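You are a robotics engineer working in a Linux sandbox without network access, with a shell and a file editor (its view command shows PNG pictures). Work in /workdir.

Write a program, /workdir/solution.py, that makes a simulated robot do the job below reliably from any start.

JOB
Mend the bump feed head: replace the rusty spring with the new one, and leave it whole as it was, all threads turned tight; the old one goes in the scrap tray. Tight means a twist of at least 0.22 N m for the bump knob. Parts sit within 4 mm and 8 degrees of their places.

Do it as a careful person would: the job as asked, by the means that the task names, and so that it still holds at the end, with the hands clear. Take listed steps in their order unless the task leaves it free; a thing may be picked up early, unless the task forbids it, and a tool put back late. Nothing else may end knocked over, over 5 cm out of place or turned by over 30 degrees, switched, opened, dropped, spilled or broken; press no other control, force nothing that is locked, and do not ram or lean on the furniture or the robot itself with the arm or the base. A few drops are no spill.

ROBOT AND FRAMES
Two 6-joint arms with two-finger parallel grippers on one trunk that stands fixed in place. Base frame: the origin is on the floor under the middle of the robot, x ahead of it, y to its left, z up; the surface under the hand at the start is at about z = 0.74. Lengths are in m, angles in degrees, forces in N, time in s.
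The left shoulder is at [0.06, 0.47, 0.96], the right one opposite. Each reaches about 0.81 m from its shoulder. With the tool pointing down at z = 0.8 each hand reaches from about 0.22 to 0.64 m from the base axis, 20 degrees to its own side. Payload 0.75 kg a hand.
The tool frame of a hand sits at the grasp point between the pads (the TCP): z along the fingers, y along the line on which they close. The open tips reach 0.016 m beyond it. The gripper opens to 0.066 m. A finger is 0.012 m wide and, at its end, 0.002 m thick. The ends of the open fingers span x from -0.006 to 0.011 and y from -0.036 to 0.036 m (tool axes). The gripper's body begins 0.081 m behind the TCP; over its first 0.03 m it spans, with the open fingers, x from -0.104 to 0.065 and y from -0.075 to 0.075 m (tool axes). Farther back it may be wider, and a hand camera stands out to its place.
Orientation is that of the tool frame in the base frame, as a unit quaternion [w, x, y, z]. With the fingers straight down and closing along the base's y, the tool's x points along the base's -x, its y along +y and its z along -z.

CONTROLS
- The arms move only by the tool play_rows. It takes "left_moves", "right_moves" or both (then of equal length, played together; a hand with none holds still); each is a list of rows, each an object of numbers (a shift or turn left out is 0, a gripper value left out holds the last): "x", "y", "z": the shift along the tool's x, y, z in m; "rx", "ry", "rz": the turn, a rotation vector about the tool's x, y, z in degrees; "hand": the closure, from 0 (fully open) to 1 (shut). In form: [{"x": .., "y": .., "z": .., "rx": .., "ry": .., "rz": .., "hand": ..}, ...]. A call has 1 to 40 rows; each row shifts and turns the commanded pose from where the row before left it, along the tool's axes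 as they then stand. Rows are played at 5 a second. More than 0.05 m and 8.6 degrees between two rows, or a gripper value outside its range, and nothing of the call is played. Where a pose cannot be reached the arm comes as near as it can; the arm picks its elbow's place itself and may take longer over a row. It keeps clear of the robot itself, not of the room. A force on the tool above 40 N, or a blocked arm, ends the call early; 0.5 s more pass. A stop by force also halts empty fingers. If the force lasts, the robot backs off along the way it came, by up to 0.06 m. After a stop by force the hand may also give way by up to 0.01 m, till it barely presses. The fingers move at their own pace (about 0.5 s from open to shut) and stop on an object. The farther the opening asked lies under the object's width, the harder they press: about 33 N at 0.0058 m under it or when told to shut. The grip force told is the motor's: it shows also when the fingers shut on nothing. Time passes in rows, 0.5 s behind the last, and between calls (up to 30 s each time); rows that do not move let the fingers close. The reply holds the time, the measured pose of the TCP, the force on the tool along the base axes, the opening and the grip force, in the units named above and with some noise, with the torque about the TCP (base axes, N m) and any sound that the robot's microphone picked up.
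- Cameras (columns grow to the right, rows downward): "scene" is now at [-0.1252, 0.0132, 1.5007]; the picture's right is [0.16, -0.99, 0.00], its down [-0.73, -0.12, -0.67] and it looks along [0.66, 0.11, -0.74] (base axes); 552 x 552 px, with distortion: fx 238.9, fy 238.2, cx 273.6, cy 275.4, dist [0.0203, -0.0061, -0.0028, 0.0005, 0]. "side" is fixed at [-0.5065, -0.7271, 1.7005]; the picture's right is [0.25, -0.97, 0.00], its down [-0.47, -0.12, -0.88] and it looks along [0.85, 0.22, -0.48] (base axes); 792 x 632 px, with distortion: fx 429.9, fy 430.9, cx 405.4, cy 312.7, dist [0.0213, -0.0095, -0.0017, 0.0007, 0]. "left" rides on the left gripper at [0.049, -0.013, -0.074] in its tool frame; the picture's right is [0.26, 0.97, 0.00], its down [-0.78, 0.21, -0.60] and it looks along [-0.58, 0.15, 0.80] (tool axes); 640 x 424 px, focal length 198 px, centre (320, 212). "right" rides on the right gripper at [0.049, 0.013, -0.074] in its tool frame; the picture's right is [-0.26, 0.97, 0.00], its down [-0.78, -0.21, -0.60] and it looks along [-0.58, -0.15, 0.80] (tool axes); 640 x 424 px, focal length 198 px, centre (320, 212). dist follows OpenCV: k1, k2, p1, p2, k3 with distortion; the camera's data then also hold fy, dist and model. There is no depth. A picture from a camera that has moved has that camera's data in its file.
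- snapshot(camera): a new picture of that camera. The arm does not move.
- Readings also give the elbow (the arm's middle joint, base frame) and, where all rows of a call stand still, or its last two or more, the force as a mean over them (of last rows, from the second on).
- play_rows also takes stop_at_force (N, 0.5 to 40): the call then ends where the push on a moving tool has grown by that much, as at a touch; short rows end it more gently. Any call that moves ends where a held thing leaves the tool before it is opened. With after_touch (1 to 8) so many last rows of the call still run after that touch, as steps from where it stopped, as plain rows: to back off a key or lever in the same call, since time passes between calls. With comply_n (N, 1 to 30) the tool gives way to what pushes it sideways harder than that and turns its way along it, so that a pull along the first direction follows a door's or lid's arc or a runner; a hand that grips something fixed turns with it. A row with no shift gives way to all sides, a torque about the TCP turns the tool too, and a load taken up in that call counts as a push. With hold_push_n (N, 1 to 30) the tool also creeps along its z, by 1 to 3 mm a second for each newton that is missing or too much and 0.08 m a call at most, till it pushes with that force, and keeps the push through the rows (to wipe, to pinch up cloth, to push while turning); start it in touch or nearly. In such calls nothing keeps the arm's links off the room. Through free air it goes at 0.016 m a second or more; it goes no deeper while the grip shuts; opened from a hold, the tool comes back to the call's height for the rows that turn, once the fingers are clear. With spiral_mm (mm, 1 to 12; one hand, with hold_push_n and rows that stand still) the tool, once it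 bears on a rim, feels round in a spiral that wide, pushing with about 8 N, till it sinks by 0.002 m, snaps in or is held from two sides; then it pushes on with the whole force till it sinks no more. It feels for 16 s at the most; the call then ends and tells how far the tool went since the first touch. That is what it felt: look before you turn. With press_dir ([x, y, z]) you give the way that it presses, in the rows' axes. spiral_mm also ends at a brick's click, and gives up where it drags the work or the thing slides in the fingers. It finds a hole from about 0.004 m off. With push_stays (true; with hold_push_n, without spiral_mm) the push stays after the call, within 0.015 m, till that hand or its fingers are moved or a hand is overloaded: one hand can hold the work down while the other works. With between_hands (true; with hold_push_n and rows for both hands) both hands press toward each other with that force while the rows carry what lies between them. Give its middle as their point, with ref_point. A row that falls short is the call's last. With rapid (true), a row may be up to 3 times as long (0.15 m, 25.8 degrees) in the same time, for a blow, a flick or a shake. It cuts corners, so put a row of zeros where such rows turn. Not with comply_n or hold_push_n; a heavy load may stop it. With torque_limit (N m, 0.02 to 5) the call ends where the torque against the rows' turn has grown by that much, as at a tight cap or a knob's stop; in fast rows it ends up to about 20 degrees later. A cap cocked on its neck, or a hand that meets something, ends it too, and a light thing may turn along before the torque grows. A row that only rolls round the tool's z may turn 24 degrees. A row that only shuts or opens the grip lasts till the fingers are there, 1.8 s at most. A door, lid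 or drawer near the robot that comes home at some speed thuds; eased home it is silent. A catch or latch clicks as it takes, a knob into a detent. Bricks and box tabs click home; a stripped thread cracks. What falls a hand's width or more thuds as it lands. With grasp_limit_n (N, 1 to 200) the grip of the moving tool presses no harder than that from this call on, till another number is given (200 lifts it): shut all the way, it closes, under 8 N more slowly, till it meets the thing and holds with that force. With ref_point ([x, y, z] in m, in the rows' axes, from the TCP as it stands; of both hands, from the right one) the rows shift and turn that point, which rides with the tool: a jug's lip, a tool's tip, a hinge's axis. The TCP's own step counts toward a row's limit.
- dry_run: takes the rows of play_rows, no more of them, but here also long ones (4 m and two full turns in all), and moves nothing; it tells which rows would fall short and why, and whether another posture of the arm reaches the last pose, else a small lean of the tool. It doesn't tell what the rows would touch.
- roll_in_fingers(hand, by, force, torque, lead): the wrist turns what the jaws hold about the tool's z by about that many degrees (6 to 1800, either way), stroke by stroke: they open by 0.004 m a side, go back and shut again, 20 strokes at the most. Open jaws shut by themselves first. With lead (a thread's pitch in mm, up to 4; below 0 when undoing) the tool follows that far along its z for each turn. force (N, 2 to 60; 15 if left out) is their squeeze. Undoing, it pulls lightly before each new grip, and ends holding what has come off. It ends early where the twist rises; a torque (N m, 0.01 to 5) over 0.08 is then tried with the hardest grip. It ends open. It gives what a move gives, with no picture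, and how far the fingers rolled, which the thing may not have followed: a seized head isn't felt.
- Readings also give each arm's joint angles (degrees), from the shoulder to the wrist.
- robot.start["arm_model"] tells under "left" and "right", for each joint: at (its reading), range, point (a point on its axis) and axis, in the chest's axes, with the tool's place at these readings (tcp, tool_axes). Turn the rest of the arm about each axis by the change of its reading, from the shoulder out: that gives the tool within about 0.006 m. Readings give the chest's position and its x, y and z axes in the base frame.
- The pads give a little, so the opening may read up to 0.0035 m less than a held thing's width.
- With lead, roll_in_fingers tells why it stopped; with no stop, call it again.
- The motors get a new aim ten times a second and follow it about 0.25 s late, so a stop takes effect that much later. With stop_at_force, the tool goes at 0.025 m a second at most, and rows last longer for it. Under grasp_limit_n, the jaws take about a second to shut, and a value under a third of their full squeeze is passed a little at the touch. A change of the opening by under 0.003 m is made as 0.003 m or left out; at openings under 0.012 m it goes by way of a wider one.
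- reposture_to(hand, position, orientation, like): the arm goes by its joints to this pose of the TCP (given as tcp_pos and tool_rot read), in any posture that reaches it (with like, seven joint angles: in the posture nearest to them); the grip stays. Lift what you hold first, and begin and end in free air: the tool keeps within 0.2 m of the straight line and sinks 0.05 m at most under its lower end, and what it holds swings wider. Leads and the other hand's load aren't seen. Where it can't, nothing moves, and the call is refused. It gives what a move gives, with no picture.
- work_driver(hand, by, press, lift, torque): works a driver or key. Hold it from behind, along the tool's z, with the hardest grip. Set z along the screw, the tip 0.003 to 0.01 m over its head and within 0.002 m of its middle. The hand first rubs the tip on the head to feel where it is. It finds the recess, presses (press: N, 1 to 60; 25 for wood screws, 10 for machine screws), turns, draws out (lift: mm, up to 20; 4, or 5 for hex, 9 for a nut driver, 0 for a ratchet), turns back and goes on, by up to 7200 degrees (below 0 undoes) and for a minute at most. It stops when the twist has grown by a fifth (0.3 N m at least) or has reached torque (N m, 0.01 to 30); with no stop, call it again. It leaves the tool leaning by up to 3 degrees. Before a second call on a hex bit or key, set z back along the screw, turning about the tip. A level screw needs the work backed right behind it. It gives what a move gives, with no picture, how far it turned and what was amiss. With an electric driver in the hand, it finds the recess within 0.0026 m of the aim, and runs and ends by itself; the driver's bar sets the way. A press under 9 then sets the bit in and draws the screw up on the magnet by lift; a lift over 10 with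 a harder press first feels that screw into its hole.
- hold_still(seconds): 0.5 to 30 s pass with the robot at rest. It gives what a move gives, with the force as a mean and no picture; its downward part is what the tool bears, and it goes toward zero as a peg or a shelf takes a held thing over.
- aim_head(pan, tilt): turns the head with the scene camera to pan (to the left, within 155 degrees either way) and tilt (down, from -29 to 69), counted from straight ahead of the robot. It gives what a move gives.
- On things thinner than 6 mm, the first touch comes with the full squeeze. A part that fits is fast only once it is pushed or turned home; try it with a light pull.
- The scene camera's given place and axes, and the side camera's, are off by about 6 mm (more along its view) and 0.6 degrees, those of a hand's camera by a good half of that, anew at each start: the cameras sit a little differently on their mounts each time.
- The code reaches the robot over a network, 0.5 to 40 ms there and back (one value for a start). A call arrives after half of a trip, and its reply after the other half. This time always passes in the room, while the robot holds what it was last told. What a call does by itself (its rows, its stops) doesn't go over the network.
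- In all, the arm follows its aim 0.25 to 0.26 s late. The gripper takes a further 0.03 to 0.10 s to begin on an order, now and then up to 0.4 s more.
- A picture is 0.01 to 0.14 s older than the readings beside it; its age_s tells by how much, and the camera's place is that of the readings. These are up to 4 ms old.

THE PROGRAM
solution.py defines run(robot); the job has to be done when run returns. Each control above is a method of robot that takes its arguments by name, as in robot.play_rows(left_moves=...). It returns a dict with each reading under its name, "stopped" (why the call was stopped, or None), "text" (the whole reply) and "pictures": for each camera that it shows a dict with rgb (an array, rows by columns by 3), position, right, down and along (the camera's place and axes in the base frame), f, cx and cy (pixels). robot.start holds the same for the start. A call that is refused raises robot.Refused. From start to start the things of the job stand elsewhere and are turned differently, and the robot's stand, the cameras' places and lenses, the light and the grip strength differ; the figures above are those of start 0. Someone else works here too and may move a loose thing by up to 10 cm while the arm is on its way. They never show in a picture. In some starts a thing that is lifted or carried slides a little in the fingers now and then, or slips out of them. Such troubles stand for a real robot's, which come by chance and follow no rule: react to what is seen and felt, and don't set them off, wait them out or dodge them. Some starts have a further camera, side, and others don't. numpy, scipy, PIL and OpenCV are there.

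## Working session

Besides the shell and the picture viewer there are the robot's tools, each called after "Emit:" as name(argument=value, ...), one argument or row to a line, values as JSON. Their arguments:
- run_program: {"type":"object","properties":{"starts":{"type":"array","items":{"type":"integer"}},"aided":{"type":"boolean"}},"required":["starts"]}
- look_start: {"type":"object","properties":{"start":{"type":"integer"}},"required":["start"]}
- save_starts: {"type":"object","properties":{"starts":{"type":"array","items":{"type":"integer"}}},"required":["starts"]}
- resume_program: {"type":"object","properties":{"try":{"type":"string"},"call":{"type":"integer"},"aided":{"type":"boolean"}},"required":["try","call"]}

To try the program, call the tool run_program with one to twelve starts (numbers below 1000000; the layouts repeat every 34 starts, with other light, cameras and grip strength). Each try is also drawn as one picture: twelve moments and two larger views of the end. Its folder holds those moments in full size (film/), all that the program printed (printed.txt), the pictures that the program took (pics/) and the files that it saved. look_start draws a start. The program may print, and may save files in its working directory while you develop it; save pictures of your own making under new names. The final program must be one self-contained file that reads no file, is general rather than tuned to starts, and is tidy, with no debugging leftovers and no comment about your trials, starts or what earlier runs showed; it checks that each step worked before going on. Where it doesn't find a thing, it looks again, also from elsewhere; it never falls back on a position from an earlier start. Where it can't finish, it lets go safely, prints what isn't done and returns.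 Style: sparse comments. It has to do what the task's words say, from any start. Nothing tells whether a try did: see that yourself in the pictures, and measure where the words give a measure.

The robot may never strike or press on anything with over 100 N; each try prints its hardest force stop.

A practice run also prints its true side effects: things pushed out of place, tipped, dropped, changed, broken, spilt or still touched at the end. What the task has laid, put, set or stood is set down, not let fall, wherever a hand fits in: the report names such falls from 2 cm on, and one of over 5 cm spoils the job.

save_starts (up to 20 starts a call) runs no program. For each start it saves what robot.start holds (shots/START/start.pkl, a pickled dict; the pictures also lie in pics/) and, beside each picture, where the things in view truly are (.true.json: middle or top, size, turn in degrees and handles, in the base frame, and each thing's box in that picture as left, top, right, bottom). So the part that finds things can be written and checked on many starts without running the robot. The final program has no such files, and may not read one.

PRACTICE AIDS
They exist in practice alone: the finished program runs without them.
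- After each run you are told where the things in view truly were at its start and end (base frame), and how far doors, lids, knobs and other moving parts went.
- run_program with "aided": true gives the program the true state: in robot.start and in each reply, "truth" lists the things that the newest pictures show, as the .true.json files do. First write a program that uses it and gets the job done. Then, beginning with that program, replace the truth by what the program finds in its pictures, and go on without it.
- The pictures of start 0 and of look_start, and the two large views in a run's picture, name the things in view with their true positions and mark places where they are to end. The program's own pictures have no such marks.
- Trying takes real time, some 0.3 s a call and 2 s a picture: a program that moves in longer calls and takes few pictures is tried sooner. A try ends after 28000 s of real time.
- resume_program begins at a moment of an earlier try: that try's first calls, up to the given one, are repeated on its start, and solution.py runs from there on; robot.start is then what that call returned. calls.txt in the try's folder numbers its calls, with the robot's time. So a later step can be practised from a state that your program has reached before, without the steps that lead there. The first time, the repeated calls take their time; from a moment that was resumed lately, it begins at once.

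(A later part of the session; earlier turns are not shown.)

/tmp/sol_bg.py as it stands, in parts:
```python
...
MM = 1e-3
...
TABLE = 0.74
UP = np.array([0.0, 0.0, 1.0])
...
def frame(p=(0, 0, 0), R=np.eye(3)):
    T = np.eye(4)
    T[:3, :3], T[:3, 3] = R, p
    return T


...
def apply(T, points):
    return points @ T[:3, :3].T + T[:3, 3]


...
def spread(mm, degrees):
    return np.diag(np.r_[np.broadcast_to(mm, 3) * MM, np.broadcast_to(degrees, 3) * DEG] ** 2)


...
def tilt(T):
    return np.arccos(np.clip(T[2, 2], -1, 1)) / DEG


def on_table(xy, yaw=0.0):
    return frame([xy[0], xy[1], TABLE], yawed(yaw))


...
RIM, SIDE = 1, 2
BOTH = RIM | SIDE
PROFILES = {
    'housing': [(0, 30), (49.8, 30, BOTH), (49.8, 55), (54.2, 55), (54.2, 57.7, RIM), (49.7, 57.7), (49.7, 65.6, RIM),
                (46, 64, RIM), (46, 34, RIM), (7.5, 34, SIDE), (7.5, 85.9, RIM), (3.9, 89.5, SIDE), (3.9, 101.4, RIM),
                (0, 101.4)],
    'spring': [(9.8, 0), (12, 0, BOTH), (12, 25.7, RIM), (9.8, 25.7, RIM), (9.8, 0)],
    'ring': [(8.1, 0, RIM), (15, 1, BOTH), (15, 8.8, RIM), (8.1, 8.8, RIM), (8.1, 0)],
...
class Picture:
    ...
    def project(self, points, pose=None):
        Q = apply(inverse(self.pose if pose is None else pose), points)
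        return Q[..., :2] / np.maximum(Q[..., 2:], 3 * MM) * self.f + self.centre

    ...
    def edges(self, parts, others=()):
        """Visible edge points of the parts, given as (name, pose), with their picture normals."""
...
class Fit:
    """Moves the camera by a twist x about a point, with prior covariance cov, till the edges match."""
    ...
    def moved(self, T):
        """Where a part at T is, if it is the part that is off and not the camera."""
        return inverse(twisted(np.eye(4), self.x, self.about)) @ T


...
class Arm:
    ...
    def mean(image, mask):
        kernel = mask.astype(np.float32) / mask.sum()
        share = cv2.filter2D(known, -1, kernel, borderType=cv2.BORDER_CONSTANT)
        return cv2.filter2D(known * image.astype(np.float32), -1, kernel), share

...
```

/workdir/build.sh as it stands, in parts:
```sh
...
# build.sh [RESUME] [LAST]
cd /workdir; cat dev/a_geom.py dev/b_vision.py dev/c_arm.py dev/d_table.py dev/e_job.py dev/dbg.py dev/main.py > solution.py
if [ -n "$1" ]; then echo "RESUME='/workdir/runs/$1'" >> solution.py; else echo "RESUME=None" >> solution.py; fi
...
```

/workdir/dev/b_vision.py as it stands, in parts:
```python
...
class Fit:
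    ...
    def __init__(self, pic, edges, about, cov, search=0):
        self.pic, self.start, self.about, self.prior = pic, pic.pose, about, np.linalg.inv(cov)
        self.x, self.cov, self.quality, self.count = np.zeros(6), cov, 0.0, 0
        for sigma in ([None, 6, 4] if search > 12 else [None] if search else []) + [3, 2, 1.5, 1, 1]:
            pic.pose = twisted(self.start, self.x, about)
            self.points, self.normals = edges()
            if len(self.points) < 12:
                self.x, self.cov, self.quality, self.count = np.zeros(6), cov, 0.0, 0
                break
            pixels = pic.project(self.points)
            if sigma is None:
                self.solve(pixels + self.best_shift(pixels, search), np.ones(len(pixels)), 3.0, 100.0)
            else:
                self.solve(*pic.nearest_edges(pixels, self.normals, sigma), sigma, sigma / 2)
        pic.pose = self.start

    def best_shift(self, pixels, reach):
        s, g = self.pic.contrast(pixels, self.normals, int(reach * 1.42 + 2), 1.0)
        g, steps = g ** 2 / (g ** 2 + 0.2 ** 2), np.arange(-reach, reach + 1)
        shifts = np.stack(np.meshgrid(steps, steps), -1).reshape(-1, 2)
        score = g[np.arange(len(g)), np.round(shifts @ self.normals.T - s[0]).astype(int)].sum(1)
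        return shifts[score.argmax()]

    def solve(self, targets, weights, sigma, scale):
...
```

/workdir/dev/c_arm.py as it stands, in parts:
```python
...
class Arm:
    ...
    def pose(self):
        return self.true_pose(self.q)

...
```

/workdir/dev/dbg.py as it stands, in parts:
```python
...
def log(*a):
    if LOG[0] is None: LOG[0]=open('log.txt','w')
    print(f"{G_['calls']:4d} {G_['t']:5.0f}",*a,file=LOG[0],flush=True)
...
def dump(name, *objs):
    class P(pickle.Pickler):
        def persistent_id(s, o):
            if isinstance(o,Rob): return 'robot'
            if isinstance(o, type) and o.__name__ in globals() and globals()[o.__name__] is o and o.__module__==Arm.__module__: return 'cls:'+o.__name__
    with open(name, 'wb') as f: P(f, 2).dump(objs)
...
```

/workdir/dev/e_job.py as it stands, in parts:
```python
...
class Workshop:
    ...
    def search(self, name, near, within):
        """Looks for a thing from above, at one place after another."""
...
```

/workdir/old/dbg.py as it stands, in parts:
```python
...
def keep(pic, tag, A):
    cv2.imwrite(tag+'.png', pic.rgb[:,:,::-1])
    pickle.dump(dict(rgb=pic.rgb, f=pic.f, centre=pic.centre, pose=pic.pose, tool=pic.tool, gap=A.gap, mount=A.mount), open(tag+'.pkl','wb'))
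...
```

```bash
cd /workdir && sed -n '/===== 10/,/===== 11/p' runs/019_start25/log.txt | cut -c1-190 | head -90
```

```text
 280   367 ===== 10 putting the knob in
 281   369    r travel.go 10 p [ -58.2 -124.4   64.3] e [-7.5 -5.5  0.3] F [1 2 3] Tz 0.01 gap 65.9   
 282   369  LOOK r True 0.81 355 [-0.1 -0.   0.5  0.  -0.  -0.1]
 282   369  CAND knob [('[ -48.7 -118. ]', 0, 0.9)]
 282   369  FIT knob 0.86 86 from [ -48.7 -118.     0. ] to [ -50.3 -119.2   -0.4] tilt 0.2
 283   370    r grasp.set_gap 2 p [ -58.1 -124.4   64.2] e [ 0.1  0.1 -0.3] F [0 0 0] Tz 0.04 gap 65.9   
 284   372    r take.grasp 4 p [ -49.7 -118.6   36.3] e [0.6 0.5 0.1] F [-6 -5  2] Tz 0.03 gap 65.9   
 285   373    r take.grasp 5 p [ -50.8 -119.6   18.7] e [-0.4 -0.4  0.6] F [2 0 2] Tz 0.07 gap 65.9   
 286   375    r close_on.set_gap 2 p [ -51.2 -119.6   18.6] e [-0.4 -0.1 -0.2] F [ 2  2 -1] Tz 0.08 gap 44.8   
 287   378       TRUTH bump knob [0.498, -0.095, 0.87] yaw -107.0 tilt 0 [0.859, 0.882]
 287   378    r travel.go 11 p [  2.    4.  137.2] e [ 2.   4.  -0.7] F [-13 -12  -2] Tz 0.09 gap 44.8 foot 118.2  
 288   380    r put_on.spin 7 p [  2.6   4.9 136.8] e [ 3.   5.8 -1.1] F [3 4 0] Tz -0.11 gap 44.8 foot 117.8  
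 289   380  LOOK r True 0.8 188 [-0.3 -0.3  0.5 -0.1 -0.1 -0.1]
 289   380  FIT knob 0.69 61 from [  1.8   5.2 117.9] to [  1.6   5.2 118.8] tilt 1.6
 290   381       TRUTH bump knob [0.495, -0.098, 0.873] yaw 52.0 tilt 2 [0.861, 0.886]
 290   381    r put_on.thread_on 2 p [  0.4   0.7 140.3] e [-0.1  0.5  0.9] F [14 12 -1] Tz 0.04 gap 44.8 foot 122.3  
 291   382       TRUTH bump knob [0.495, -0.099, 0.867] yaw 51.0 tilt 2 [0.855, 0.88]
 291   382    r steer.step 3 p [  0.1  -1.1 134. ] e [-0.4 -1.3 -0.4] F [3 3 3] Tz 0.1 gap 44.8 foot 116.0  
 292   383       TRUTH bump knob [0.495, -0.097, 0.863] yaw 51.0 tilt 1 [0.85, 0.875]
 292   383    r steer.step 3 p [  0.5   0.8 129.6] e [-0.4 -0.3 -0.3] F [-13 -10  -1] Tz 0.11 gap 44.8 foot 111.5  
 293   383  LOOK r True 0.78 174 [-0.2 -0.1  0.5  0.  -0.  -0. ]
 293   383  FIT knob 0.63 59 from [  0.3   1.7 111.5] to [  0.4   1.7 111.8] tilt 0.2
 294   384       TRUTH bump knob [0.495, -0.098, 0.857] yaw 51.0 tilt 1 [0.844, 0.869]
 294   384    r steer.step 3 p [  0.   -0.2 123.6] e [-0.8 -0.9 -1.3] F [4 3 2] Tz -0.09 gap 44.8 foot 105.8  
 295   385       TRUTH bump knob [0.495, -0.099, 0.855] yaw 51.0 tilt 1 [0.843, 0.867]
 295   385    r steer.step 1 p [ -0.2  -0.2 121.8] e [-1.3 -1.2 -0.6] F [3 1 2] Tz 0.12 gap 44.8 foot 104.1  
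 296   386       TRUTH bump knob [0.495, -0.098, 0.853] yaw 51.0 tilt 2 [0.841, 0.866]
 296   386    r lower.step 2 p [  0.4   0.3 120.1] e [-0.7 -0.7  1.7] F [1 1 3] Tz 0.04 gap 44.8 foot 102.4  
 297   387    r lower.step 2 p [  0.4  -0.1 118.9] e [-0.7 -1.1  4.5] F [5 3 9] Tz 0.07 gap 44.8 foot 101.2  
 298   388       TRUTH bump knob [0.495, -0.099, 0.859] yaw 51.0 tilt 1 [0.847, 0.871]
 298   388    r lift_out.step 3 p [ -0.2  -0.7 126. ] e [-0.6 -0.8  1.1] F [-1 -2 -4] Tz 0.06 gap 44.8 foot 108.3  
 299   389       TRUTH bump knob [0.495, -0.098, 0.866] yaw 51.0 tilt 1 [0.854, 0.879]
 299   389    r lift_out.step 2 p [  0.3   0.2 133.3] e [-0.5 -0.3  1.3] F [-1 -2 -5] Tz 0.08 gap 44.8 foot 115.5  
 300   389  LOOK r True 0.78 179 [ 0.2 -0.2  0.4  0.  -0.  -0. ]
 300   389  FIT knob 0.66 60 from [  0.1   0.9 115.5] to [ -0.1   0.9 115.3] tilt 0.5
 301   390       TRUTH bump knob [0.495, -0.098, 0.872] yaw 51.0 tilt 2 [0.86, 0.884]
 301   390    r put_on.thread_on 1 p [  0.4   0.5 138.9] e [-0.1  0.3 -0.5] F [ 7  6 -2] Tz 0.07 gap 44.8 foot 120.9  
 302   391       TRUTH bump knob [0.494, -0.099, 0.867] yaw 51.0 tilt 2 [0.854, 0.879]
 302   391    r steer.step 3 p [ -0.4  -0.6 133.6] e [-0.9 -0.8 -0.8] F [3 1 3] Tz 0.1 gap 44.8 foot 115.6  
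 303   392       TRUTH bump knob [0.495, -0.098, 0.864] yaw 51.0 tilt 2 [0.851, 0.876]
 303   392    r steer.step 2 p [  0.1  -0.3 130.4] e [-1.1 -1.   0.2] F [3 1 3] Tz 0.09 gap 44.8 foot 112.4  
 304   392  LOOK r True 0.79 173 [-0.   0.1  0.4  0.  -0.  -0. ]
 304   392  FIT knob 0.63 60 from [ -0.6   0.7 112.5] to [ -0.6   0.6 112.5] tilt 0.1
 305   393       TRUTH bump knob [0.495, -0.098, 0.859] yaw 51.0 tilt 2 [0.846, 0.871]
 305   393    r steer.step 2 p [  0.5   0.7 125.2] e [-1.  -0.5  0. ] F [3 2 3] Tz 0.04 gap 44.8 foot 107.2  
 306   394       TRUTH bump knob [0.495, -0.098, 0.855] yaw 51.0 tilt 2 [0.843, 0.867]
 306   394    r steer.step 1 p [  0.1   0.3 121.6] e [-1.4 -0.8  0.3] F [2 2 2] Tz 0.08 gap 44.8 foot 103.7  
 307   395       TRUTH bump knob [0.495, -0.098, 0.852] yaw 51.0 tilt 2 [0.84, 0.865]
 307   395    r lower.step 2 p [  0.3   0.3 119.1] e [-1.1 -0.8  1.8] F [4 2 5] Tz 0.09 gap 44.8 foot 101.2  
 308   396    r lower.step 2 p [  0.5  -0.  118.7] e [-1.  -1.2  5.4] F [ 5  3 10] Tz 0.06 gap 44.8 foot 100.8  
 309   397       TRUTH bump knob [0.493, -0.099, 0.856] yaw 59.0 tilt 1 [0.844, 0.868]
 309   397    r lift_out.step 3 p [ -0.9  -0.7 122.5] e [-1.4 -0.8 -2.2] F [ 0 -1 -6] Tz 0.11 gap 44.2 foot 104.6  
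 310   398       TRUTH bump knob [0.494, -0.099, 0.867] yaw 59.0 tilt 1 [0.854, 0.879]
 310   398    r lift_out.step 3 p [ -0.7  -0.3 133.4] e [-1.9 -0.9 -0.9] F [ 0  0 -5] Tz 0.05 gap 43.8 foot 115.5  
 311   398  LOOK r True 0.8 179 [-0.1 -0.3  0.3 -0.  -0.  -0. ]
 311   398  FIT knob 0.73 57 from [ -0.8   0.2 115.6] to [ -1.1   0.5 115.7] tilt 0.7
 312   399       TRUTH bump knob [0.495, -0.097, 0.875] yaw 59.0 tilt 2 [0.862, 0.888]
 312   399    r put_on.thread_on 1 p [  0.7   1.4 141.8] e [-0.1  1.5  2.5] F [12 10 -2] Tz 0.03 gap 43.8 foot 123.9  
 313   400       TRUTH bump knob [0.494, -0.102, 0.864] yaw 58.0 tilt 1 [0.852, 0.876]
 313   400    r steer.step 3 p [ -0.1  -3.7 130.6] e [-1.  -2.5 -3.7] F [-9 -7 -1] Tz -0.08 gap 43.8 foot 112.7  
 314   400  LOOK r True 0.81 181 [-0.   0.1  0.5  0.1 -0.  -0. ]
 314   400  FIT knob 0.72 57 from [ -0.9  -2.9 112.7] to [ -0.9  -2.9 112.8] tilt 1.0
 315   402       TRUTH bump knob [0.495, -0.098, 0.861] yaw 59.0 tilt 2 [0.849, 0.873]
 315   402    r steer.step 2 p [  1.   -0.  128.1] e [-0.6 -1.5 -1.4] F [2 1 2] Tz 0.02 gap 43.8 foot 110.2  
 316   402       TRUTH bump knob [0.495, -0.098, 0.856] yaw 59.0 tilt 2 [0.844, 0.869]
 316   402    r steer.step 2 p [  0.5   0.5 123.4] e [-1. -1. -1.] F [4 3 3] Tz 0.01 gap 43.8 foot 105.6  
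 317   403    r steer.step 1 p [  0.6   1.1 122.1] e [-1.2  0.1  0.1] F [1 2 3] Tz 0.04 gap 43.8 foot 104.3  
 318   404       TRUTH bump knob [0.495, -0.098, 0.853] yaw 59.0 tilt 1 [0.84, 0.865]
 318   404    r lower.step 2 p [  0.9   0.5 119.5] e [-0.8 -0.5  1.5] F [2 3 6] Tz 0.0 gap 43.8 foot 101.7  
 319   405       TRUTH bump knob [0.495, -0.099, 0.848] yaw 59.0 tilt 0 [0.837, 0.86]
 319   405    r lower.step 2 p [  0.8  -0.6 115.6] e [-0.9 -1.7  1.6] F [2 3 6] Tz 0.02 gap 43.8 foot 97.7  
 320   406    r lower.step 2 p [  1.   -0.5 115.4] e [-0.8 -1.5  5.5] F [ 3  3 12] Tz 0.0 gap 43.8 foot 97.6  
 321   412    r screw_on.spin 14 p [  0.6  -0.2 112.9] e [-1.6 -1.2  4.1] F [-2 -1  7] Tz 0.12 gap 43.8 foot 95.1  
 322   413    r regrip.set_gap 2 p [  0.4  -0.4 111.5] e [-0.2 -0.2 -1.4] F [9 8 0] Tz 0.02 gap 65.8   
 323   416    r regrip.spin 14 p [ -0.1  -0.5 111.1] e [-0.3 -0.3 -1.8] F [ 9  7 -1] Tz -0.08 gap 65.8   
 324   417    r regrip.settle 2 p [ -1.5  -0.5 115.4] e [-1.5 -0.5 -0.4] F [-14 -11   0] Tz 0.03 gap 65.8   
 325   419    r close_on.set_gap 2 p [ -1.5  -1.2 111.4] e [ 0.  -0.7 -4. ] F [7 6 1] Tz 0.03 gap 44.8   
 326   424    r screw_on.spin 14 p [ -0.7  -1.9 110.8] e [ 0.5 -1.2 -3.4] F [-4 -5 -1] Tz 0.12 gap 44.7 foot 96.7  
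 327   425    r regrip.set_gap 2 p [ -0.1  -1.4 108.7] e [ 0.6  0.5 -2.1] F [11 10  0] Tz 0.03 gap 65.7   
 328   428    r regrip.spin 14 p [ -0.5  -1.2 110.9] e [0.6 0.6 0.1] F [8 7 0] Tz -0.08 gap 65.7   
 329   429    r regrip.settle 2 p [ -0.7  -0.2 112.2] e [-0.7 -0.2 -2.4] F [-12 -10   0] Tz 0.05 gap 65.7   
 330   430    r regrip.settle 2 p [ -0.1   0.7 115.8] e [-0.1  0.7  1.2] F [ 3  2 -4] Tz 0.04 gap 65.7   
 331   432    r close_on.set_gap 2 p [ -2.1  -1.6 112.5] e [-1.9 -2.3 -3.3] F [1 1 0] Tz -0.01 gap 44.9   
 332   437    r screw_on.spin 14 p [ -0.6  -2.5 111.5] e [-0.9 -3.1 -3.1] F [-10  -9   0] Tz 0.1 gap 44.9 foot 95.1  
 333   438    r regrip.set_gap 2 p [ -1.   -3.1 111.1] e [-0.4 -0.6 -0.4] F [-6 -6 -1] Tz 0.03 gap 65.8   
 334   442    r regrip.spin 14 p [ -1.6  -2.5 111.4] e [-0.5 -0.1 -0.1] F [-4 -4 -2] Tz -0.07 gap 65.8   
 335   442    r regrip.settle 2 p [  1.    0.4 115.5] e [1.  0.4 2. ] F [ 0  0 -3] Tz 0.09 gap 65.8   
 336   443    r regrip.settle 1 p [ -0.1   0.7 113.3] e [-0.1  0.7 -0.2] F [14 12 -1] Tz 0.09 gap 65.8   
 337   445    r close_on.set_gap 2 p [ -0.2  -0.7 111.8] e [-0.  -1.3 -1.5] F [12 10  2] Tz 0.05 gap 43.7   
 338   448    r screw_on.spin 14 p [  0.   -0.7 110.8] e [-0.2 -1.3 -1.3] F [2 1 0] Tz 0.11 gap 43.7 foot 93.9  
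```

```bash
cd /workdir && grep -h "FIT .*spring\|CAND .*spring" runs/019_start{2,3,20}/log.txt | cut -c1-150; cat mk.py; ls runs/019_start2/o*.jpg | tr '\n' ' '
```

```text
  18    22  CAND spring [('[-148.8 -201.9]', 0, 0.61), ('[125.2  58.1]', 0, 0.56), ('[137.2 -41.9]', 0, 0.53), ('[125.2  92.1]', 0, 0.52)]
 135   201  FIT old spring 0.88 85 from [ 0.  0. 34.] to [ 1.   0.3 33.5] tilt 0.6
 145   215  FIT old spring 0.74 44 from [  0.7  -0.3 115.3] to [  1.8  -0.6 115.3] tilt 1.0
 155   232  CAND spring [('[-142.8 -183.9]', 0, 0.71), ('[-258.8 -175.9]', 0, 0.38)]
 155   232  FIT spring 0.3 105 from [-142.8 -183.9    0. ] to [-139.2 -182.5    0. ] tilt 0.1
 157   235  CAND spring [('[-142.8 -187.9]', 0, 0.69), ('[-256.8 -281.9]', 0, 0.41)]
 159   238  CAND spring [('[-142.8 -185.9]', 0, 0.63), ('[-258.8 -153.9]', 0, 0.35)]
 159   238  FIT spring 0.41 104 from [-142.8 -185.9    0. ] to [-145.1 -191.3   -1.1] tilt 0.2
 173   261  CAND spring [('[-190.8  -87.9]', 0, 0.53), ('[-268.8  -45.9]', 0, 0.34)]
 173   261  FIT spring 0.68 105 from [-190.8  -87.9    0. ] to [-194.   -84.7   -1.4] tilt 0.3
 179   270  FIT spring 0.71 44 from [  0.6  -1.8 118.5] to [  1.1  -1.7 118. ] tilt 1.8
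 183   273  FIT spring 0.75 46 from [ -0.    1.7 101.6] to [ 1.1  1.5 99.8] tilt 0.6
 199   290  FIT spring 0.8 85 from [ 0.  0. 34.] to [ 0.  -0.6 32.4] tilt 0.8
 338   492  CAND old spring [('[-144.8 -117.9]', 0, 0.76)]
 338   492  FIT old spring 0.79 104 from [-144.8 -117.9    0. ] to [-145.7 -118.4   -1.4] tilt 0.1
 352   508  CAND old spring [('[-142.8  -95.9]', 0, 0.87)]
 352   508  FIT old spring 0.76 105 from [-142.8  -95.9    0. ] to [-143.8  -97.5   -1.6] tilt 0.3
  18    23  CAND spring [('[ 81.4 -83.7]', 0, 0.79), ('[169.4  22.3]', 0, 0.55), ('[191.4 146.3]', 0, 0.55), ('[181.4 116.3]', 0, 0.53)]
 130   192  FIT old spring 0.77 85 from [ 0.  0. 34.] to [ 0.8  0.4 34.8] tilt 0.3
 140   206  FIT old spring 0.51 46 from [ -1.    0.9 116.9] to [ -0.3  -0.1 117.8] tilt 0.1
 149   222  CAND spring [('[ 83.4 -81.7]', 0, 0.62), ('[153.4 -81.7]', 0, 0.39), ('[ 147.4 -115.7]', 0, 0.35)]
 149   222  FIT spring 0.68 105 from [ 83.4 -81.7   0. ] to [ 82.3 -83.5  -2.5] tilt 0.3
 163   245  CAND spring [('[-106.6  -65.7]', 0, 0.63), ('[-210.6  -89.7]', 0, 0.39)]
 163   245  FIT spring 0.48 104 from [-106.6  -65.7    0. ] to [-108.5  -64.4   -2.5] tilt 0.3
 170   255  FIT spring 0.83 40 from [ -2.2  -3.  121.5] to [ -2.1  -2.  123.9] tilt 1.1
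 175   258  FIT spring 0.84 40 from [ -1.5  -0.  102.6] to [ -1.7   0.1 102.8] tilt 0.1
 191   274  FIT spring 0.76 84 from [ 0.  0. 34.] to [-0.1 -1.  32.9] tilt 1.9
 337   471  CAND old spring [('[ -68.6 -111.7]', 0, 0.76)]
 337   471  FIT old spring 0.79 104 from [ -68.6 -111.7    0. ] to [ -70.2 -112.6   -1.9] tilt 0.3
  20    24  CAND spring [('[ 13.  149.4]', 0, 0.83), ('[151.   93.4]', 0, 0.56), ('[137.  195.4]', 0, 0.53), ('[157.   53.4]', 0, 0.51)]
 133   196  FIT old spring 0.89 84 from [ 0.  0. 34.] to [ 0.4  0.2 33.8] tilt 0.3
 143   210  FIT old spring 0.55 53 from [  0.3  -0.4 117.9] to [  0.7   0.7 119.1] tilt 1.9
 154   227  CAND spring [('[ 75.  155.4]', 0, 0.68)]
 154   227  FIT spring 0.62 94 from [ 75.  155.4   0. ] to [ 69.3 155.9  -2.3] tilt 0.2
 156   231  CAND spring [('[ 93.  157.4]', 0, 0.72), ('[137.  187.4]', 0, 0.59), ('[131.  231.4]', 0, 0.56), ('[141.  157.4]', 0, 0.45)]
 156   231  FIT spring 0.53 105 from [ 93.  157.4   0. ] to [ 91.6 159.8  -4.4] tilt 0.3
 158   235  CAND spring [('[ 93.  153.4]', 0, 0.83), ('[139.  189.4]', 0, 0.5), ('[133.  227.4]', 0, 0.47), ('[143.  155.4]', 0, 0.43)]
 158   235  FIT spring 0.41 105 from [ 93.  153.4   0. ] to [ 92.4 156.3  -4.4] tilt 0.3
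 173   259  CAND spring [('[-167.   129.4]', 0, 0.69), ('[-265.   113.4]', 0, 0.33)]
 173   259  FIT spring 0.73 105 from [-167.   129.4    0. ] to [-169.5  127.    -0.7] tilt 0.5
 182   271  FIT spring 0.64 61 from [  0.2  -1.9 113.8] to [  0.9  -1.8 112.5] tilt 1.1
 187   275  FIT spring 0.64 61 from [  0.1  -0.4 102.4] to [  0.7  -0.1 101.5] tilt 0.7
 202   291  FIT spring 0.82 84 from [ 0.  0. 34.] to [ 1.7  1.4 34.2] tilt 0.9
import sys,cv2,numpy as np,os
# usage: mk.py out ncols scale [crop=x0,y0,x1,y1] [rot] files...
out,nc,sc=sys.argv[1],int(sys.argv[2]),float(sys.argv[3])
fs=sys.argv[4:]; crop=None; rot=False
while fs[0].startswith('crop=') or fs[0]=='rot':
    if fs[0]=='rot': rot=True
    else: crop=[int(a) for a in fs[0][5:].split(',')]
    fs=fs[1:]
ims=[]
for f in fs:
    im=cv2.imread(f)
    if crop: im=im[crop[1]:crop[3],crop[0]:crop[2]]
    if rot: im=im[::-1,::-1].copy()
    im=cv2.resize(im,None,fx=sc,fy=sc,interpolation=cv2.INTER_CUBIC if sc>1 else cv2.INTER_AREA)
    cv2.putText(im,os.path.basename(f)[:-4],(4,16),0,0.55,(0,255,255),2)
    ims.append(im)
H=max(i.shape[0] for i in ims); W=max(i.shape[1] for i in ims)
ims=[cv2.copyMakeBorder(i,0,H-i.shape[0],0,W-i.shape[1],cv2.BORDER_CONSTANT) for i in ims]
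while len(ims)%nc: ims.append(np.zeros_like(ims[0]))
cv2.imwrite(out,np.vstack([np.hstack(ims[i:i+nc]) for i in range(0,len(ims),nc)]))
runs/019_start2/o000.jpg runs/019_start2/o003.jpg runs/019_start2/o005.jpg runs/019_start2/o009.jpg runs/019_start2/o012.jpg runs/019_start2/o014.jpg runs/019_start2/o018.jpg runs/019_start2/o020.jpg runs/019_start2/o065.jpg runs/019_start2/o075.jpg runs/019_start2/o088.jpg runs/019_start2/o097.jpg runs/019_start2/o107.jpg runs/019_start2/o117.jpg runs/019_start2/o126.jpg runs/019_start2/o135.jpg runs/019_start2/o145.jpg runs/019_start2/o155.jpg runs/019_start2/o157.jpg runs/019_start2/o159.jpg runs/019_start2/o173.jpg runs/019_start2/o179.jpg runs/019_start2/o183.jpg runs/019_start2/o199.jpg runs/019_start2/o201.jpg runs/019_start2/o208.jpg runs/019_start2/o212.jpg runs/019_start2/o223.jpg runs/019_start2/o225.jpg runs/019_start2/o231.jpg runs/019_start2/o239.jpg runs/019_start2/o250.jpg runs/019_start2/o252.jpg runs/019_start2/o259.jpg runs/019_start2/o265.jpg runs/019_start2/o284.jpg runs/019_start2/o286.jpg runs/019_start2/o293.jpg runs/019_start2/o297.jpg runs/019_start2/o335.jpg runs/019_start2/o338.jpg runs/019_start2/o352.jpg runs/019_start2/o358.jpg 
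```

```bash
cd /workdir && python3 mk.py v/a.png 2 0.6 runs/019_start2/o155.jpg runs/019_start2/o159.jpg runs/019_start20/o158.jpg runs/019_start2/o338.jpg
```

```text
(no output)
```

View /workdir/v/a.png

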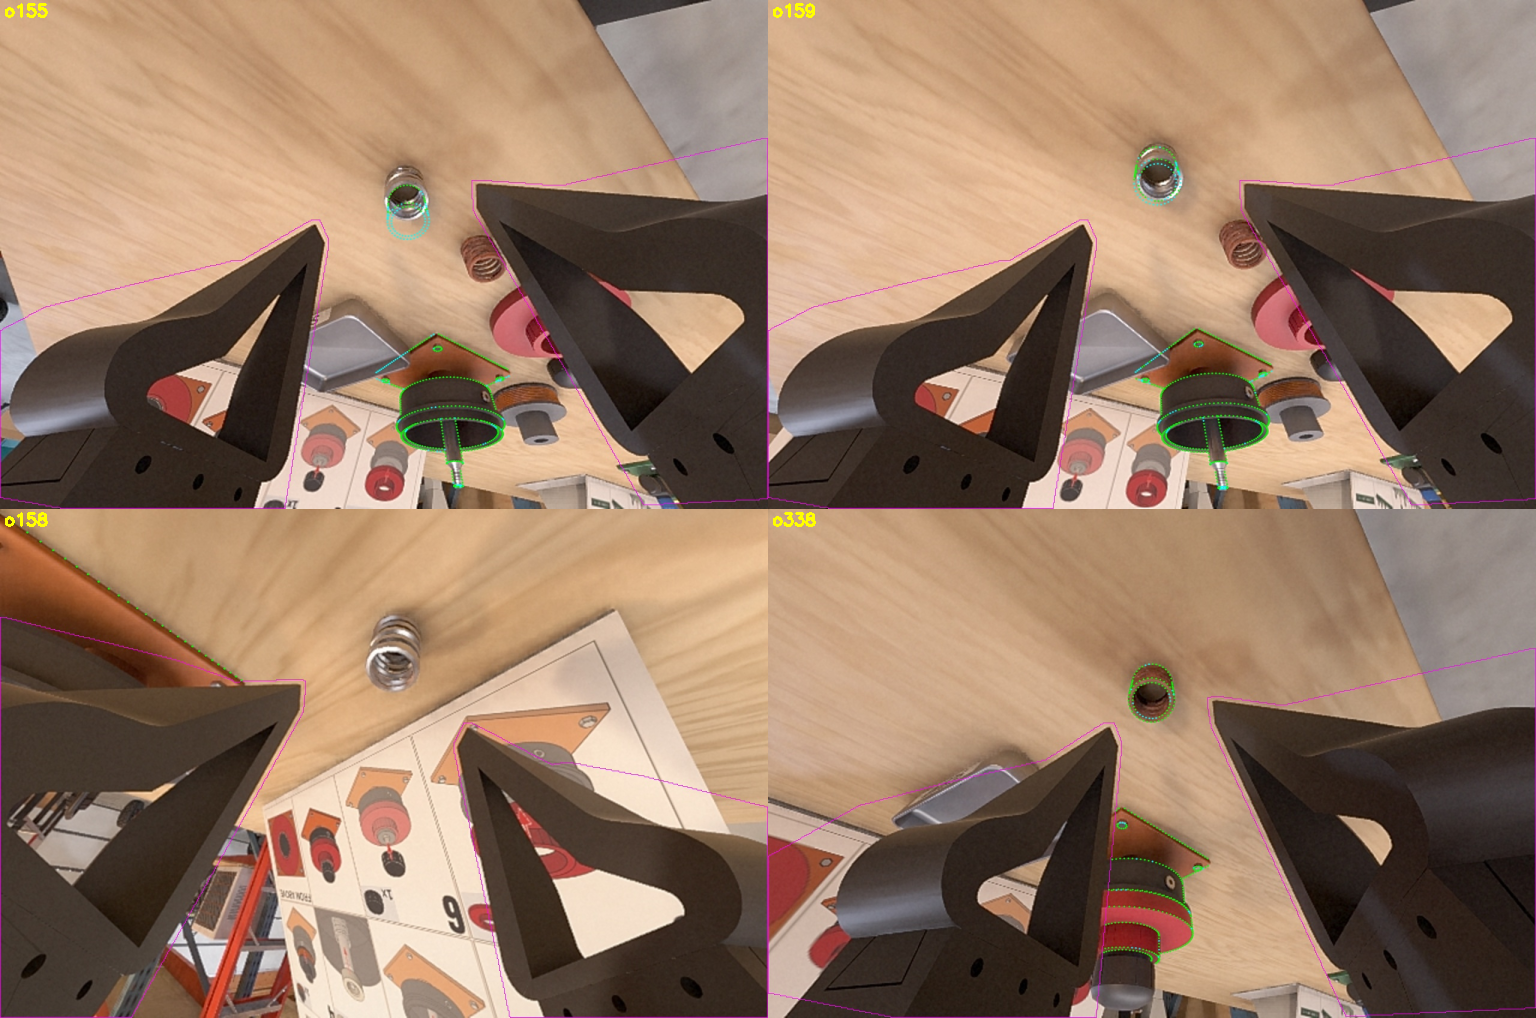

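```bash
cd /workdir && mkdir -p old/an && mv an*.py old/an/ && cat > lib.py <<'EOF'
import sys,glob,re,os,time,numpy as np,cv2
exec(''.join(open(f'/workdir/dev/{f}.py').read() for f in ('a_geom','b_vision','c_arm','d_table','e_job')))
np.set_printoptions(precision=1,suppress=True,linewidth=200)
def load(run,no):
    k=np.load(f'/workdir/runs/{run}/k{no:03d}.npz'); pic=Picture.__new__(Picture)
    pic.rgb,pic.f,pic.centre,pic.pose,pic.tool,pic.hidden=k['rgb'],float(k['f']),k['centre'],k['pose'],k['tool'],k['hidden']
    pic.log=np.log(cv2.GaussianBlur(pic.rgb.astype(np.float32),(0,0),0.6)+25)
    return pic,k['head'],list(zip(map(str,k['names']),k['poses']))
def vec(s): return np.array([float(x) for x in s.split()])
def fits(pattern):
    for d in sorted(glob.glob(f'/workdir/runs/{pattern}')):
        for l in open(d+'/log.txt'):
            m=re.search(r'^ *(\d+) .*FIT (.+?) ([\d.]+) (\d+) from \[(.*?)\] to \[(.*?)\] tilt ([\d.]+)',l)
            if m: yield os.path.basename(d),int(m[1]),m[2],float(m[3]),vec(m[5]),vec(m[6])
def draw(pic,parts,centre=None,half=45,sc=4,others=()):
    im=cv2.resize((255*(pic.rgb[:,:,::-1]/255.)**.8).astype(np.uint8),None,fx=sc,fy=sc,interpolation=cv2.INTER_CUBIC)
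    for (name,T),col in zip(parts,[(0,255,0),(255,0,255),(255,255,0)]):
        P,_=pic.edges([(name,T)],others)
        for u in pic.project(P): cv2.circle(im,tuple((((u+.5)*sc-.5)*16).round().astype(int)),18,col,-1,cv2.LINE_AA,4)
    c=(pic.project(apply(parts[0][1],UP*.012))*sc).astype(int); h=half*sc
    return cv2.copyMakeBorder(im,h,h,h,h,0)[c[1]:c[1]+2*h,c[0]:c[0]+2*h]
def sheet(ims,nc,out):
    ims=list(ims)
    while len(ims)%nc: ims.append(0*ims[0])
    cv2.imwrite(out,np.vstack([np.hstack(ims[i:i+nc]) for i in range(0,len(ims),nc)]))
EOF
cat > t1.py <<'EOF'
from lib import *
ims=[]
for run,no,name,q,a,b in fits('019_*'):
    if a[2]==0 and 'spring' in name:
        pic,H,things=load(run,no); others=[t for t in things if t[0] not in (name,'tray')]
        T0=frame(H[:3,3]+a*MM); res=[]; t0=time.time()
        for off in [(0,0),(4,0),(-4,0),(0,4),(0,-4)]:
            T=frame(np.r_[off,0]*MM)@T0
            f=Fit(pic,lambda:pic.edges([(name,T)],others),apply(T,UP*.01),spread([4,4,3.5],1.5),0)
            res.append((round(f.quality,2),f.moved(T)))
        qq,T=max(res,key=lambda r:r[0])
        print(run,no,name,q,b-a,'|',[float(r[0]) for r in res],(T[:3,3]-T0[:3,3])*1e3,round(tilt(T),1),round(time.time()-t0,2))
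        if name=='spring': ims.append(draw(pic,[(name,T)],half=28))
sheet(ims,6,'v/a.png')
EOF
python3 t1.py
```

```text
019_start1 153 spring 0.7 [-1.9 -1.2 -1.7] | [0.4699999988079071, 0.3400000035762787, 0.6600000262260437, 0.38999998569488525, 0.4399999976158142] [-1.6 -1.3 -2.6] 0.7 0.07
019_start1 326 old spring 0.84 [-1.3 -1.1 -1.6] | [0.8500000238418579, 0.4000000059604645, 0.7300000190734863, 0.47999998927116394, 0.7699999809265137] [-1.3 -1.  -2. ] 0.4 0.07
019_start12 150 spring 0.7 [-1.8 -3.6 -0.2] | [0.4699999988079071, 0.33000001311302185, 0.33000001311302185, 0.20999999344348907, 0.5299999713897705] [-1.  -3.5  0.4] 0.9 0.06
019_start12 164 spring 0.76 [-1.5 -0.3 -1.7] | [0.7200000286102295, 0.30000001192092896, 0.5299999713897705, 0.28999999165534973, 0.4699999988079071] [-1.2 -0.5 -2.4] 0.2 0.06
019_start12 348 old spring 0.65 [-0.2 -0.4 -1.1] | [0.6800000071525574, 0.41999998688697815, 0.5199999809265137, 0.41999998688697815, 0.6700000166893005] [ 0.1 -0.3 -2.1] 0.3 0.07
019_start2 155 spring 0.3 [3.6 1.4 0. ] | [0.27000001072883606, 0.2800000011920929, 0.20999999344348907, 0.28999999165534973, 0.3499999940395355] [-0.2 -4.1 -0.8] 0.2 0.06
019_start2 159 spring 0.41 [-2.3 -5.4 -1.1] | [0.3100000023841858, 0.2199999988079071, 0.3499999940395355, 0.20999999344348907, 0.25999999046325684] [-2.9 -1.9 -5.1] 1.1 0.07
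019_start2 173 spring 0.68 [-3.2  3.2 -1.4] | [0.4000000059604645, 0.33000001311302185, 0.41999998688697815, 0.47999998927116394, 0.3400000035762787] [ 0.4  1.9 -5.5] 0.6 0.07
019_start2 338 old spring 0.79 [-0.9 -0.5 -1.4] | [0.7699999809265137, 0.3700000047683716, 0.7799999713897705, 0.4399999976158142, 0.33000001311302185] [-0.9 -0.5 -1.5] 0.3 0.06
019_start2 352 old spring 0.76 [-1.  -1.6 -1.6] | [0.6100000143051147, 0.3499999940395355, 0.44999998807907104, 0.3400000035762787, 0.7300000190734863] [-1.  -1.5 -2.1] 0.7 0.07
019_start20 154 spring 0.62 [-5.7  0.5 -2.3] | [0.3799999952316284, 0.28999999165534973, 0.5299999713897705, 0.33000001311302185, 0.3799999952316284] [-4.1  0.5 -2.6] 1.5 0.06
019_start20 156 spring 0.53 [-1.4  2.4 -4.4] | [0.3100000023841858, 0.27000001072883606, 0.5400000214576721, 0.38999998569488525, 0.17000000178813934] [-1.7  1.2 -3.1] 1.2 0.06
019_start20 158 spring 0.41 [-0.6  2.9 -4.4] | [0.28999999165534973, 0.25, 0.27000001072883606, 0.3799999952316284, 0.20000000298023224] [ 0.7  1.8 -4.9] 0.7 0.07
019_start20 173 spring 0.73 [-2.5 -2.4 -0.7] | [0.49000000953674316, 0.25999999046325684, 0.49000000953674316, 0.28999999165534973, 0.6700000166893005] [-1.4 -1.6 -2.7] 1.2 0.07
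019_start25 155 spring 0.54 [-1.8  0.6 -2.4] | [0.49000000953674316, 0.25, 0.7099999785423279, 0.3799999952316284, 0.3700000047683716] [-1.3 -0.  -5.9] 0.6 0.07
019_start3 149 spring 0.68 [-1.1 -1.8 -2.5] | [0.46000000834465027, 0.30000001192092896, 0.4099999964237213, 0.3100000023841858, 0.6000000238418579] [ 1.6 -1.2 -6.6] 0.5 0.06
019_start3 163 spring 0.48 [-1.9  1.3 -2.5] | [0.38999998569488525, 0.1599999964237213, 0.41999998688697815, 0.3799999952316284, 0.20999999344348907] [-2.  -1.  -4.9] 1.6 0.06
019_start3 337 old spring 0.79 [-1.6 -0.9 -1.9] | [0.7699999809265137, 0.3499999940395355, 0.7599999904632568, 0.3499999940395355, 0.3499999940395355] [-1.4 -0.6 -2.8] 0.7 0.07
019_start33 153 spring 0.59 [-5.4 -1.4 -3.2] | [0.3400000035762787, 0.27000001072883606, 0.47999998927116394, 0.17000000178813934, 0.2800000011920929] [-3.  -1.  -5.4] 1.1 0.07
019_start8 159 spring 0.67 [-2.5 -3.8 -1.3] | [0.41999998688697815, 0.33000001311302185, 0.3199999928474426, 0.18000000715255737, 0.46000000834465027] [ 1.2 -2.  -6.1] 0.4 0.07
019_start8 175 spring 0.75 [-3.  -3.5 -1.2] | [0.4000000059604645, 0.3700000047683716, 0.4000000059604645, 0.23000000417232513, 0.4699999988079071] [-0.1 -3.5 -1.7] 1.3 0.07
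019_start8 355 old spring 0.69 [-2.  -0.8 -1.1] | [0.7300000190734863, 0.33000001311302185, 0.7599999904632568, 0.5, 0.7099999785423279] [-1.7 -0.5 -2.5] 0.3 0.07
```

View /workdir/v/a.png

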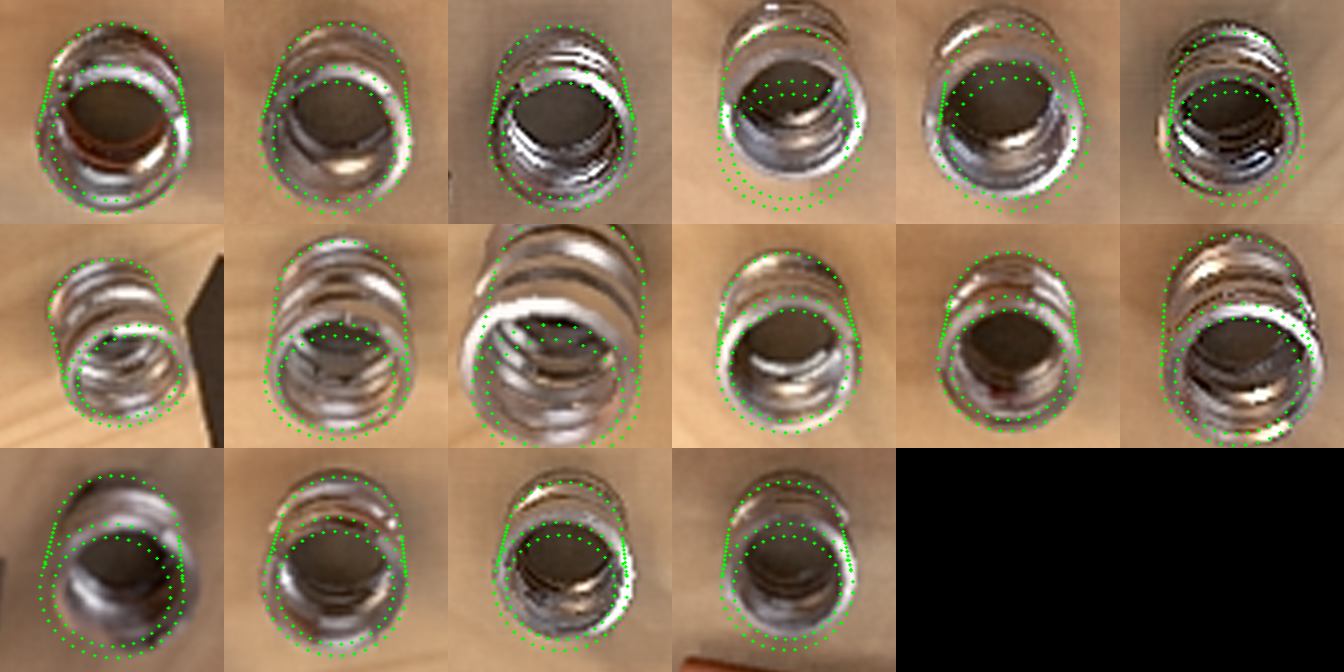

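```bash
cd /workdir && python3 - <<'EOF'
import re
s=open('dev/b_vision.py').read()
s=s.replace("""        for sigma in ([None, 6, 4] if search > 12 else [None] if search else []) + [3, 2, 1.5, 1, 1]:""","""        for sigma in ([None, 6, 4, 3, 2] if search > 20 else [None] if search else [3, 2]) + [1.5, 1.2, 1, 1]:""")
s=s.replace("self.solve(pixels + self.best_shift(pixels, search), np.ones(len(pixels)), 3.0, 100.0)","self.solve(pixels + self.best_shift(pixels, search), np.ones(len(pixels)), 1.0, 100.0)")
open('dev/b_vision.py','w').write(s)
EOF
cat > t1.py <<'EOF'
from lib import *
import pickle
ims=[]; keep=[]
for run,no,name,q,a,b in fits('019_*'):
    if a[2]==0 and 'spring' in name:
        pic,H,things=load(run,no); others=[t for t in things if t[0] not in (name,'tray')]
        T0=frame(H[:3,3]+a*MM); res=[]; t0=time.time(); v=T0[:3,3]-pic.pose[:3,3]; v/=abs(v[2])
        for d in [0,4,-4,8]:
            T=frame(v*d*MM)@T0
            f=Fit(pic,lambda:pic.edges([(name,T)],others),apply(T,UP*.01),spread([4,4,3],1),14)
            res.append((round(f.quality,2),f.moved(T)))
        qq,T=max(res,key=lambda r:r[0]); keep.append((run,no,name,T,qq))
        R=pic.tool[:3,:3]
        print(run,no,name,q,b-a,'|',[round(float(r[0]),2) for r in res],(T[:3,3]-T0[:3,3])*1e3,'tool',(T[:3,3]-T0[:3,3])@R*1e3,round(tilt(T),1),round(time.time()-t0,2))
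        if name=='spring': ims.append(draw(pic,[(name,T)],half=28))
sheet(ims,6,'v/a.png'); pickle.dump(keep,open('/tmp/keep.pkl','wb'))
EOF
python3 t1.py
```

```text
019_start1 153 spring 0.7 [-1.9 -1.2 -1.7] | [0.69, 0.66, 0.75, 0.66] [-2.1 -1.2 -0.6] tool [ 1.6 -1.8  0.6] 0.6 0.06
019_start1 326 old spring 0.84 [-1.3 -1.1 -1.6] | [0.86, 0.83, 0.86, 0.77] [-1.3 -1.  -1.9] tool [1.4 0.8 1.9] 0.3 0.05
019_start12 150 spring 0.7 [-1.8 -3.6 -0.2] | [0.71, 0.69, 0.63, 0.46] [-1.7 -3.6 -0.3] tool [ 4.  -0.5  0.3] 0.2 0.05
019_start12 164 spring 0.76 [-1.5 -0.3 -1.7] | [0.76, 0.74, 0.75, 0.58] [-1.4 -0.4 -2. ] tool [ 0.4 -1.4  2. ] 0.2 0.06
019_start12 348 old spring 0.65 [-0.2 -0.4 -1.1] | [0.64, 0.75, 0.68, 0.61] [ 0.5  0.  -4.3] tool [-0.3 -0.4  4.3] 0.2 0.06
019_start2 155 spring 0.3 [3.6 1.4 0. ] | [0.75, 0.55, 0.75, 0.62] [-4.9 -7.9  0.3] tool [ 9.3 -0.7 -0.3] 0.3 0.06
019_start2 159 spring 0.41 [-2.3 -5.4 -1.1] | [0.68, 0.51, 0.7, 0.5] [-5.2 -6.7  1.2] tool [ 8.5  0.3 -1.2] 0.6 0.06
019_start2 173 spring 0.68 [-3.2  3.2 -1.4] | [0.67, 0.64, 0.68, 0.63] [-3.6  3.8 -0. ] tool [ 5.  -1.5  0.1] 0.7 0.06
019_start2 338 old spring 0.79 [-0.9 -0.5 -1.4] | [0.77, 0.77, 0.78, 0.68] [-1.  -0.6 -0.8] tool [1.1 0.6 0.8] 0.2 0.05
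019_start2 352 old spring 0.76 [-1.  -1.6 -1.6] | [0.73, 0.73, 0.65, 0.67] [-0.9 -1.5 -2.1] tool [2.1 0.1 1.7] 0.5 0.05
019_start20 154 spring 0.62 [-5.7  0.5 -2.3] | [0.52, 0.6, 0.45, 0.58] [-1.9  0.3 -6.3] tool [ 1.6 -1.3  6.3] 0.7 0.05
019_start20 156 spring 0.53 [-1.4  2.4 -4.4] | [0.63, 0.6, 0.31, 0.48] [-0.3  2.  -6.5] tool [2.4 1.7 6.1] 0.5 0.05
019_start20 158 spring 0.41 [-0.6  2.9 -4.4] | [0.5, 0.44, 0.58, 0.48] [-4.6  5.3 -1.3] tool [ 6.9 -0.5 -1.6] 0.8 0.05
019_start20 173 spring 0.73 [-2.5 -2.4 -0.7] | [0.74, 0.73, 0.73, 0.68] [-2.3 -2.1 -1.2] tool [2.8 1.3 1.2] 0.9 0.06
019_start25 155 spring 0.54 [-1.8  0.6 -2.4] | [0.69, 0.7, 0.55, 0.69] [-1.1 -0.1 -6.5] tool [ 0.9 -0.5  6.5] 0.4 0.06
019_start3 149 spring 0.68 [-1.1 -1.8 -2.5] | [0.71, 0.69, 0.69, 0.64] [-0.9 -1.7 -3.3] tool [ 2.5 -0.4  2.8] 0.5 0.06
019_start3 163 spring 0.48 [-1.9  1.3 -2.5] | [0.54, 0.52, 0.46, 0.55] [-1.3 -0.3 -7.2] tool [ 0.1 -1.4  7.2] 0.6 0.06
019_start3 337 old spring 0.79 [-1.6 -0.9 -1.9] | [0.77, 0.79, 0.68, 0.76] [-1.1 -0.5 -3.8] tool [1.  0.8 3.8] 0.5 0.06
019_start33 153 spring 0.59 [-5.4 -1.4 -3.2] | [0.55, 0.54, 0.3, 0.56] [ -2.3  -1.4 -10. ] tool [ 1.7 -2.  10. ] 0.2 0.06
019_start8 159 spring 0.67 [-2.5 -3.8 -1.3] | [0.68, 0.67, 0.66, 0.54] [-2.5 -3.6 -1.8] tool [ 4.4 -0.3  1.8] 0.4 0.05
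019_start8 175 spring 0.75 [-3.  -3.5 -1.2] | [0.74, 0.75, 0.75, 0.75] [-2.7 -3.4 -2.2] tool [ 2.6 -3.5  2.2] 0.4 0.05
019_start8 355 old spring 0.69 [-2.  -0.8 -1.1] | [0.75, 0.76, 0.71, 0.72] [-1.2 -0.3 -4.5] tool [1.1 0.7 4.5] 0.4 0.06
```

View /workdir/v/a.png

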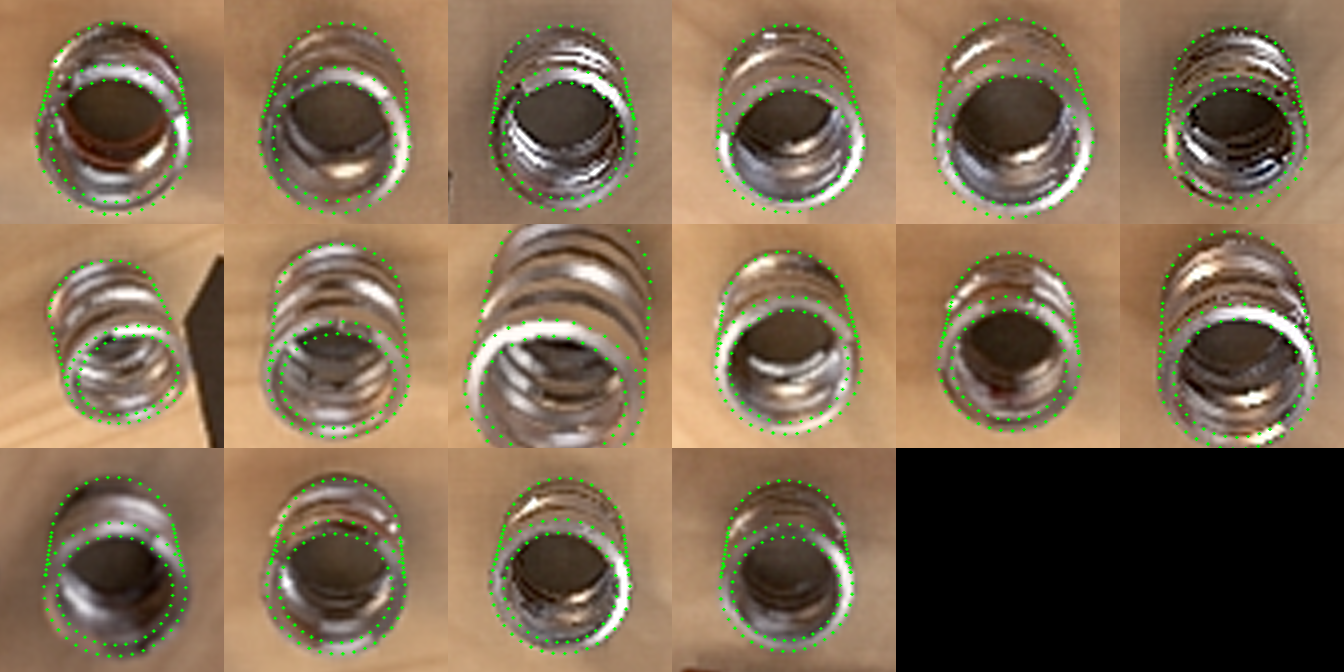

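```bash
cd /workdir && cat > t2.py <<'EOF'
from lib import *
import pickle
keep=pickle.load(open('/tmp/keep.pkl','rb')); data=[]
for run,no,name,T,q in keep:
    pic,H,things=load(run,no); v=T[:3,3]-pic.pose[:3,3]; T=on_table((T[:3,3]+v*(TABLE-T[2,3])/v[2])[:2])
    data.append((pic,name,T,[t for t in things if t[0] not in (name,'tray')]))
def score(p):
    PROFILES['spring']=PROFILES['old spring']=[(p[4],0),(p[0],p[1],BOTH),(p[2],p[3],RIM),(p[4],p[5],RIM),(p[4],0)]
    qs=[];zs=[]
    for pic,name,T,others in data:
        f=Fit(pic,lambda:pic.edges([(name,T)],others),apply(T,UP*.01),spread([3,3,1.5],.7),5); qs.append(f.quality); zs.append(f.moved(T)[2,3]-TABLE)
    return np.mean(qs),np.array(qs),np.mean(zs)*1e3
p=np.array([12,0,12,25.7,9.8,25.7]); best=score(p); print(best[0],best[2])
for st in (.3,.3,.15):
    for i in range(6):
        for s in (1,-1):
            while True:
                q=p.copy(); q[i]+=s*st*(2 if i%2 else 1); r=score(q)
                if r[0]>best[0]+.001: p,best=q,r
                else: break
    print(p.round(2).tolist(),best[0],best[2])
print((best[1]*100).round())
EOF
python3 t2.py
```

```text
0.67209697 -0.9002288533047329
[12.0, 0.0, 12.0, 25.7, 9.8, 25.7] 0.67209697 -0.9002288533047329
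[12.0, 0.0, 12.0, 25.7, 9.8, 25.7] 0.67209697 -0.9002288533047329
[12.0, 0.0, 12.0, 25.4, 9.65, 25.7] 0.6785491 -0.7667955373442115
[72. 87. 72. 74. 69. 74. 69. 67. 71. 74. 62. 53. 58. 71. 57. 69. 48. 70. 58. 64. 75. 75.]
```

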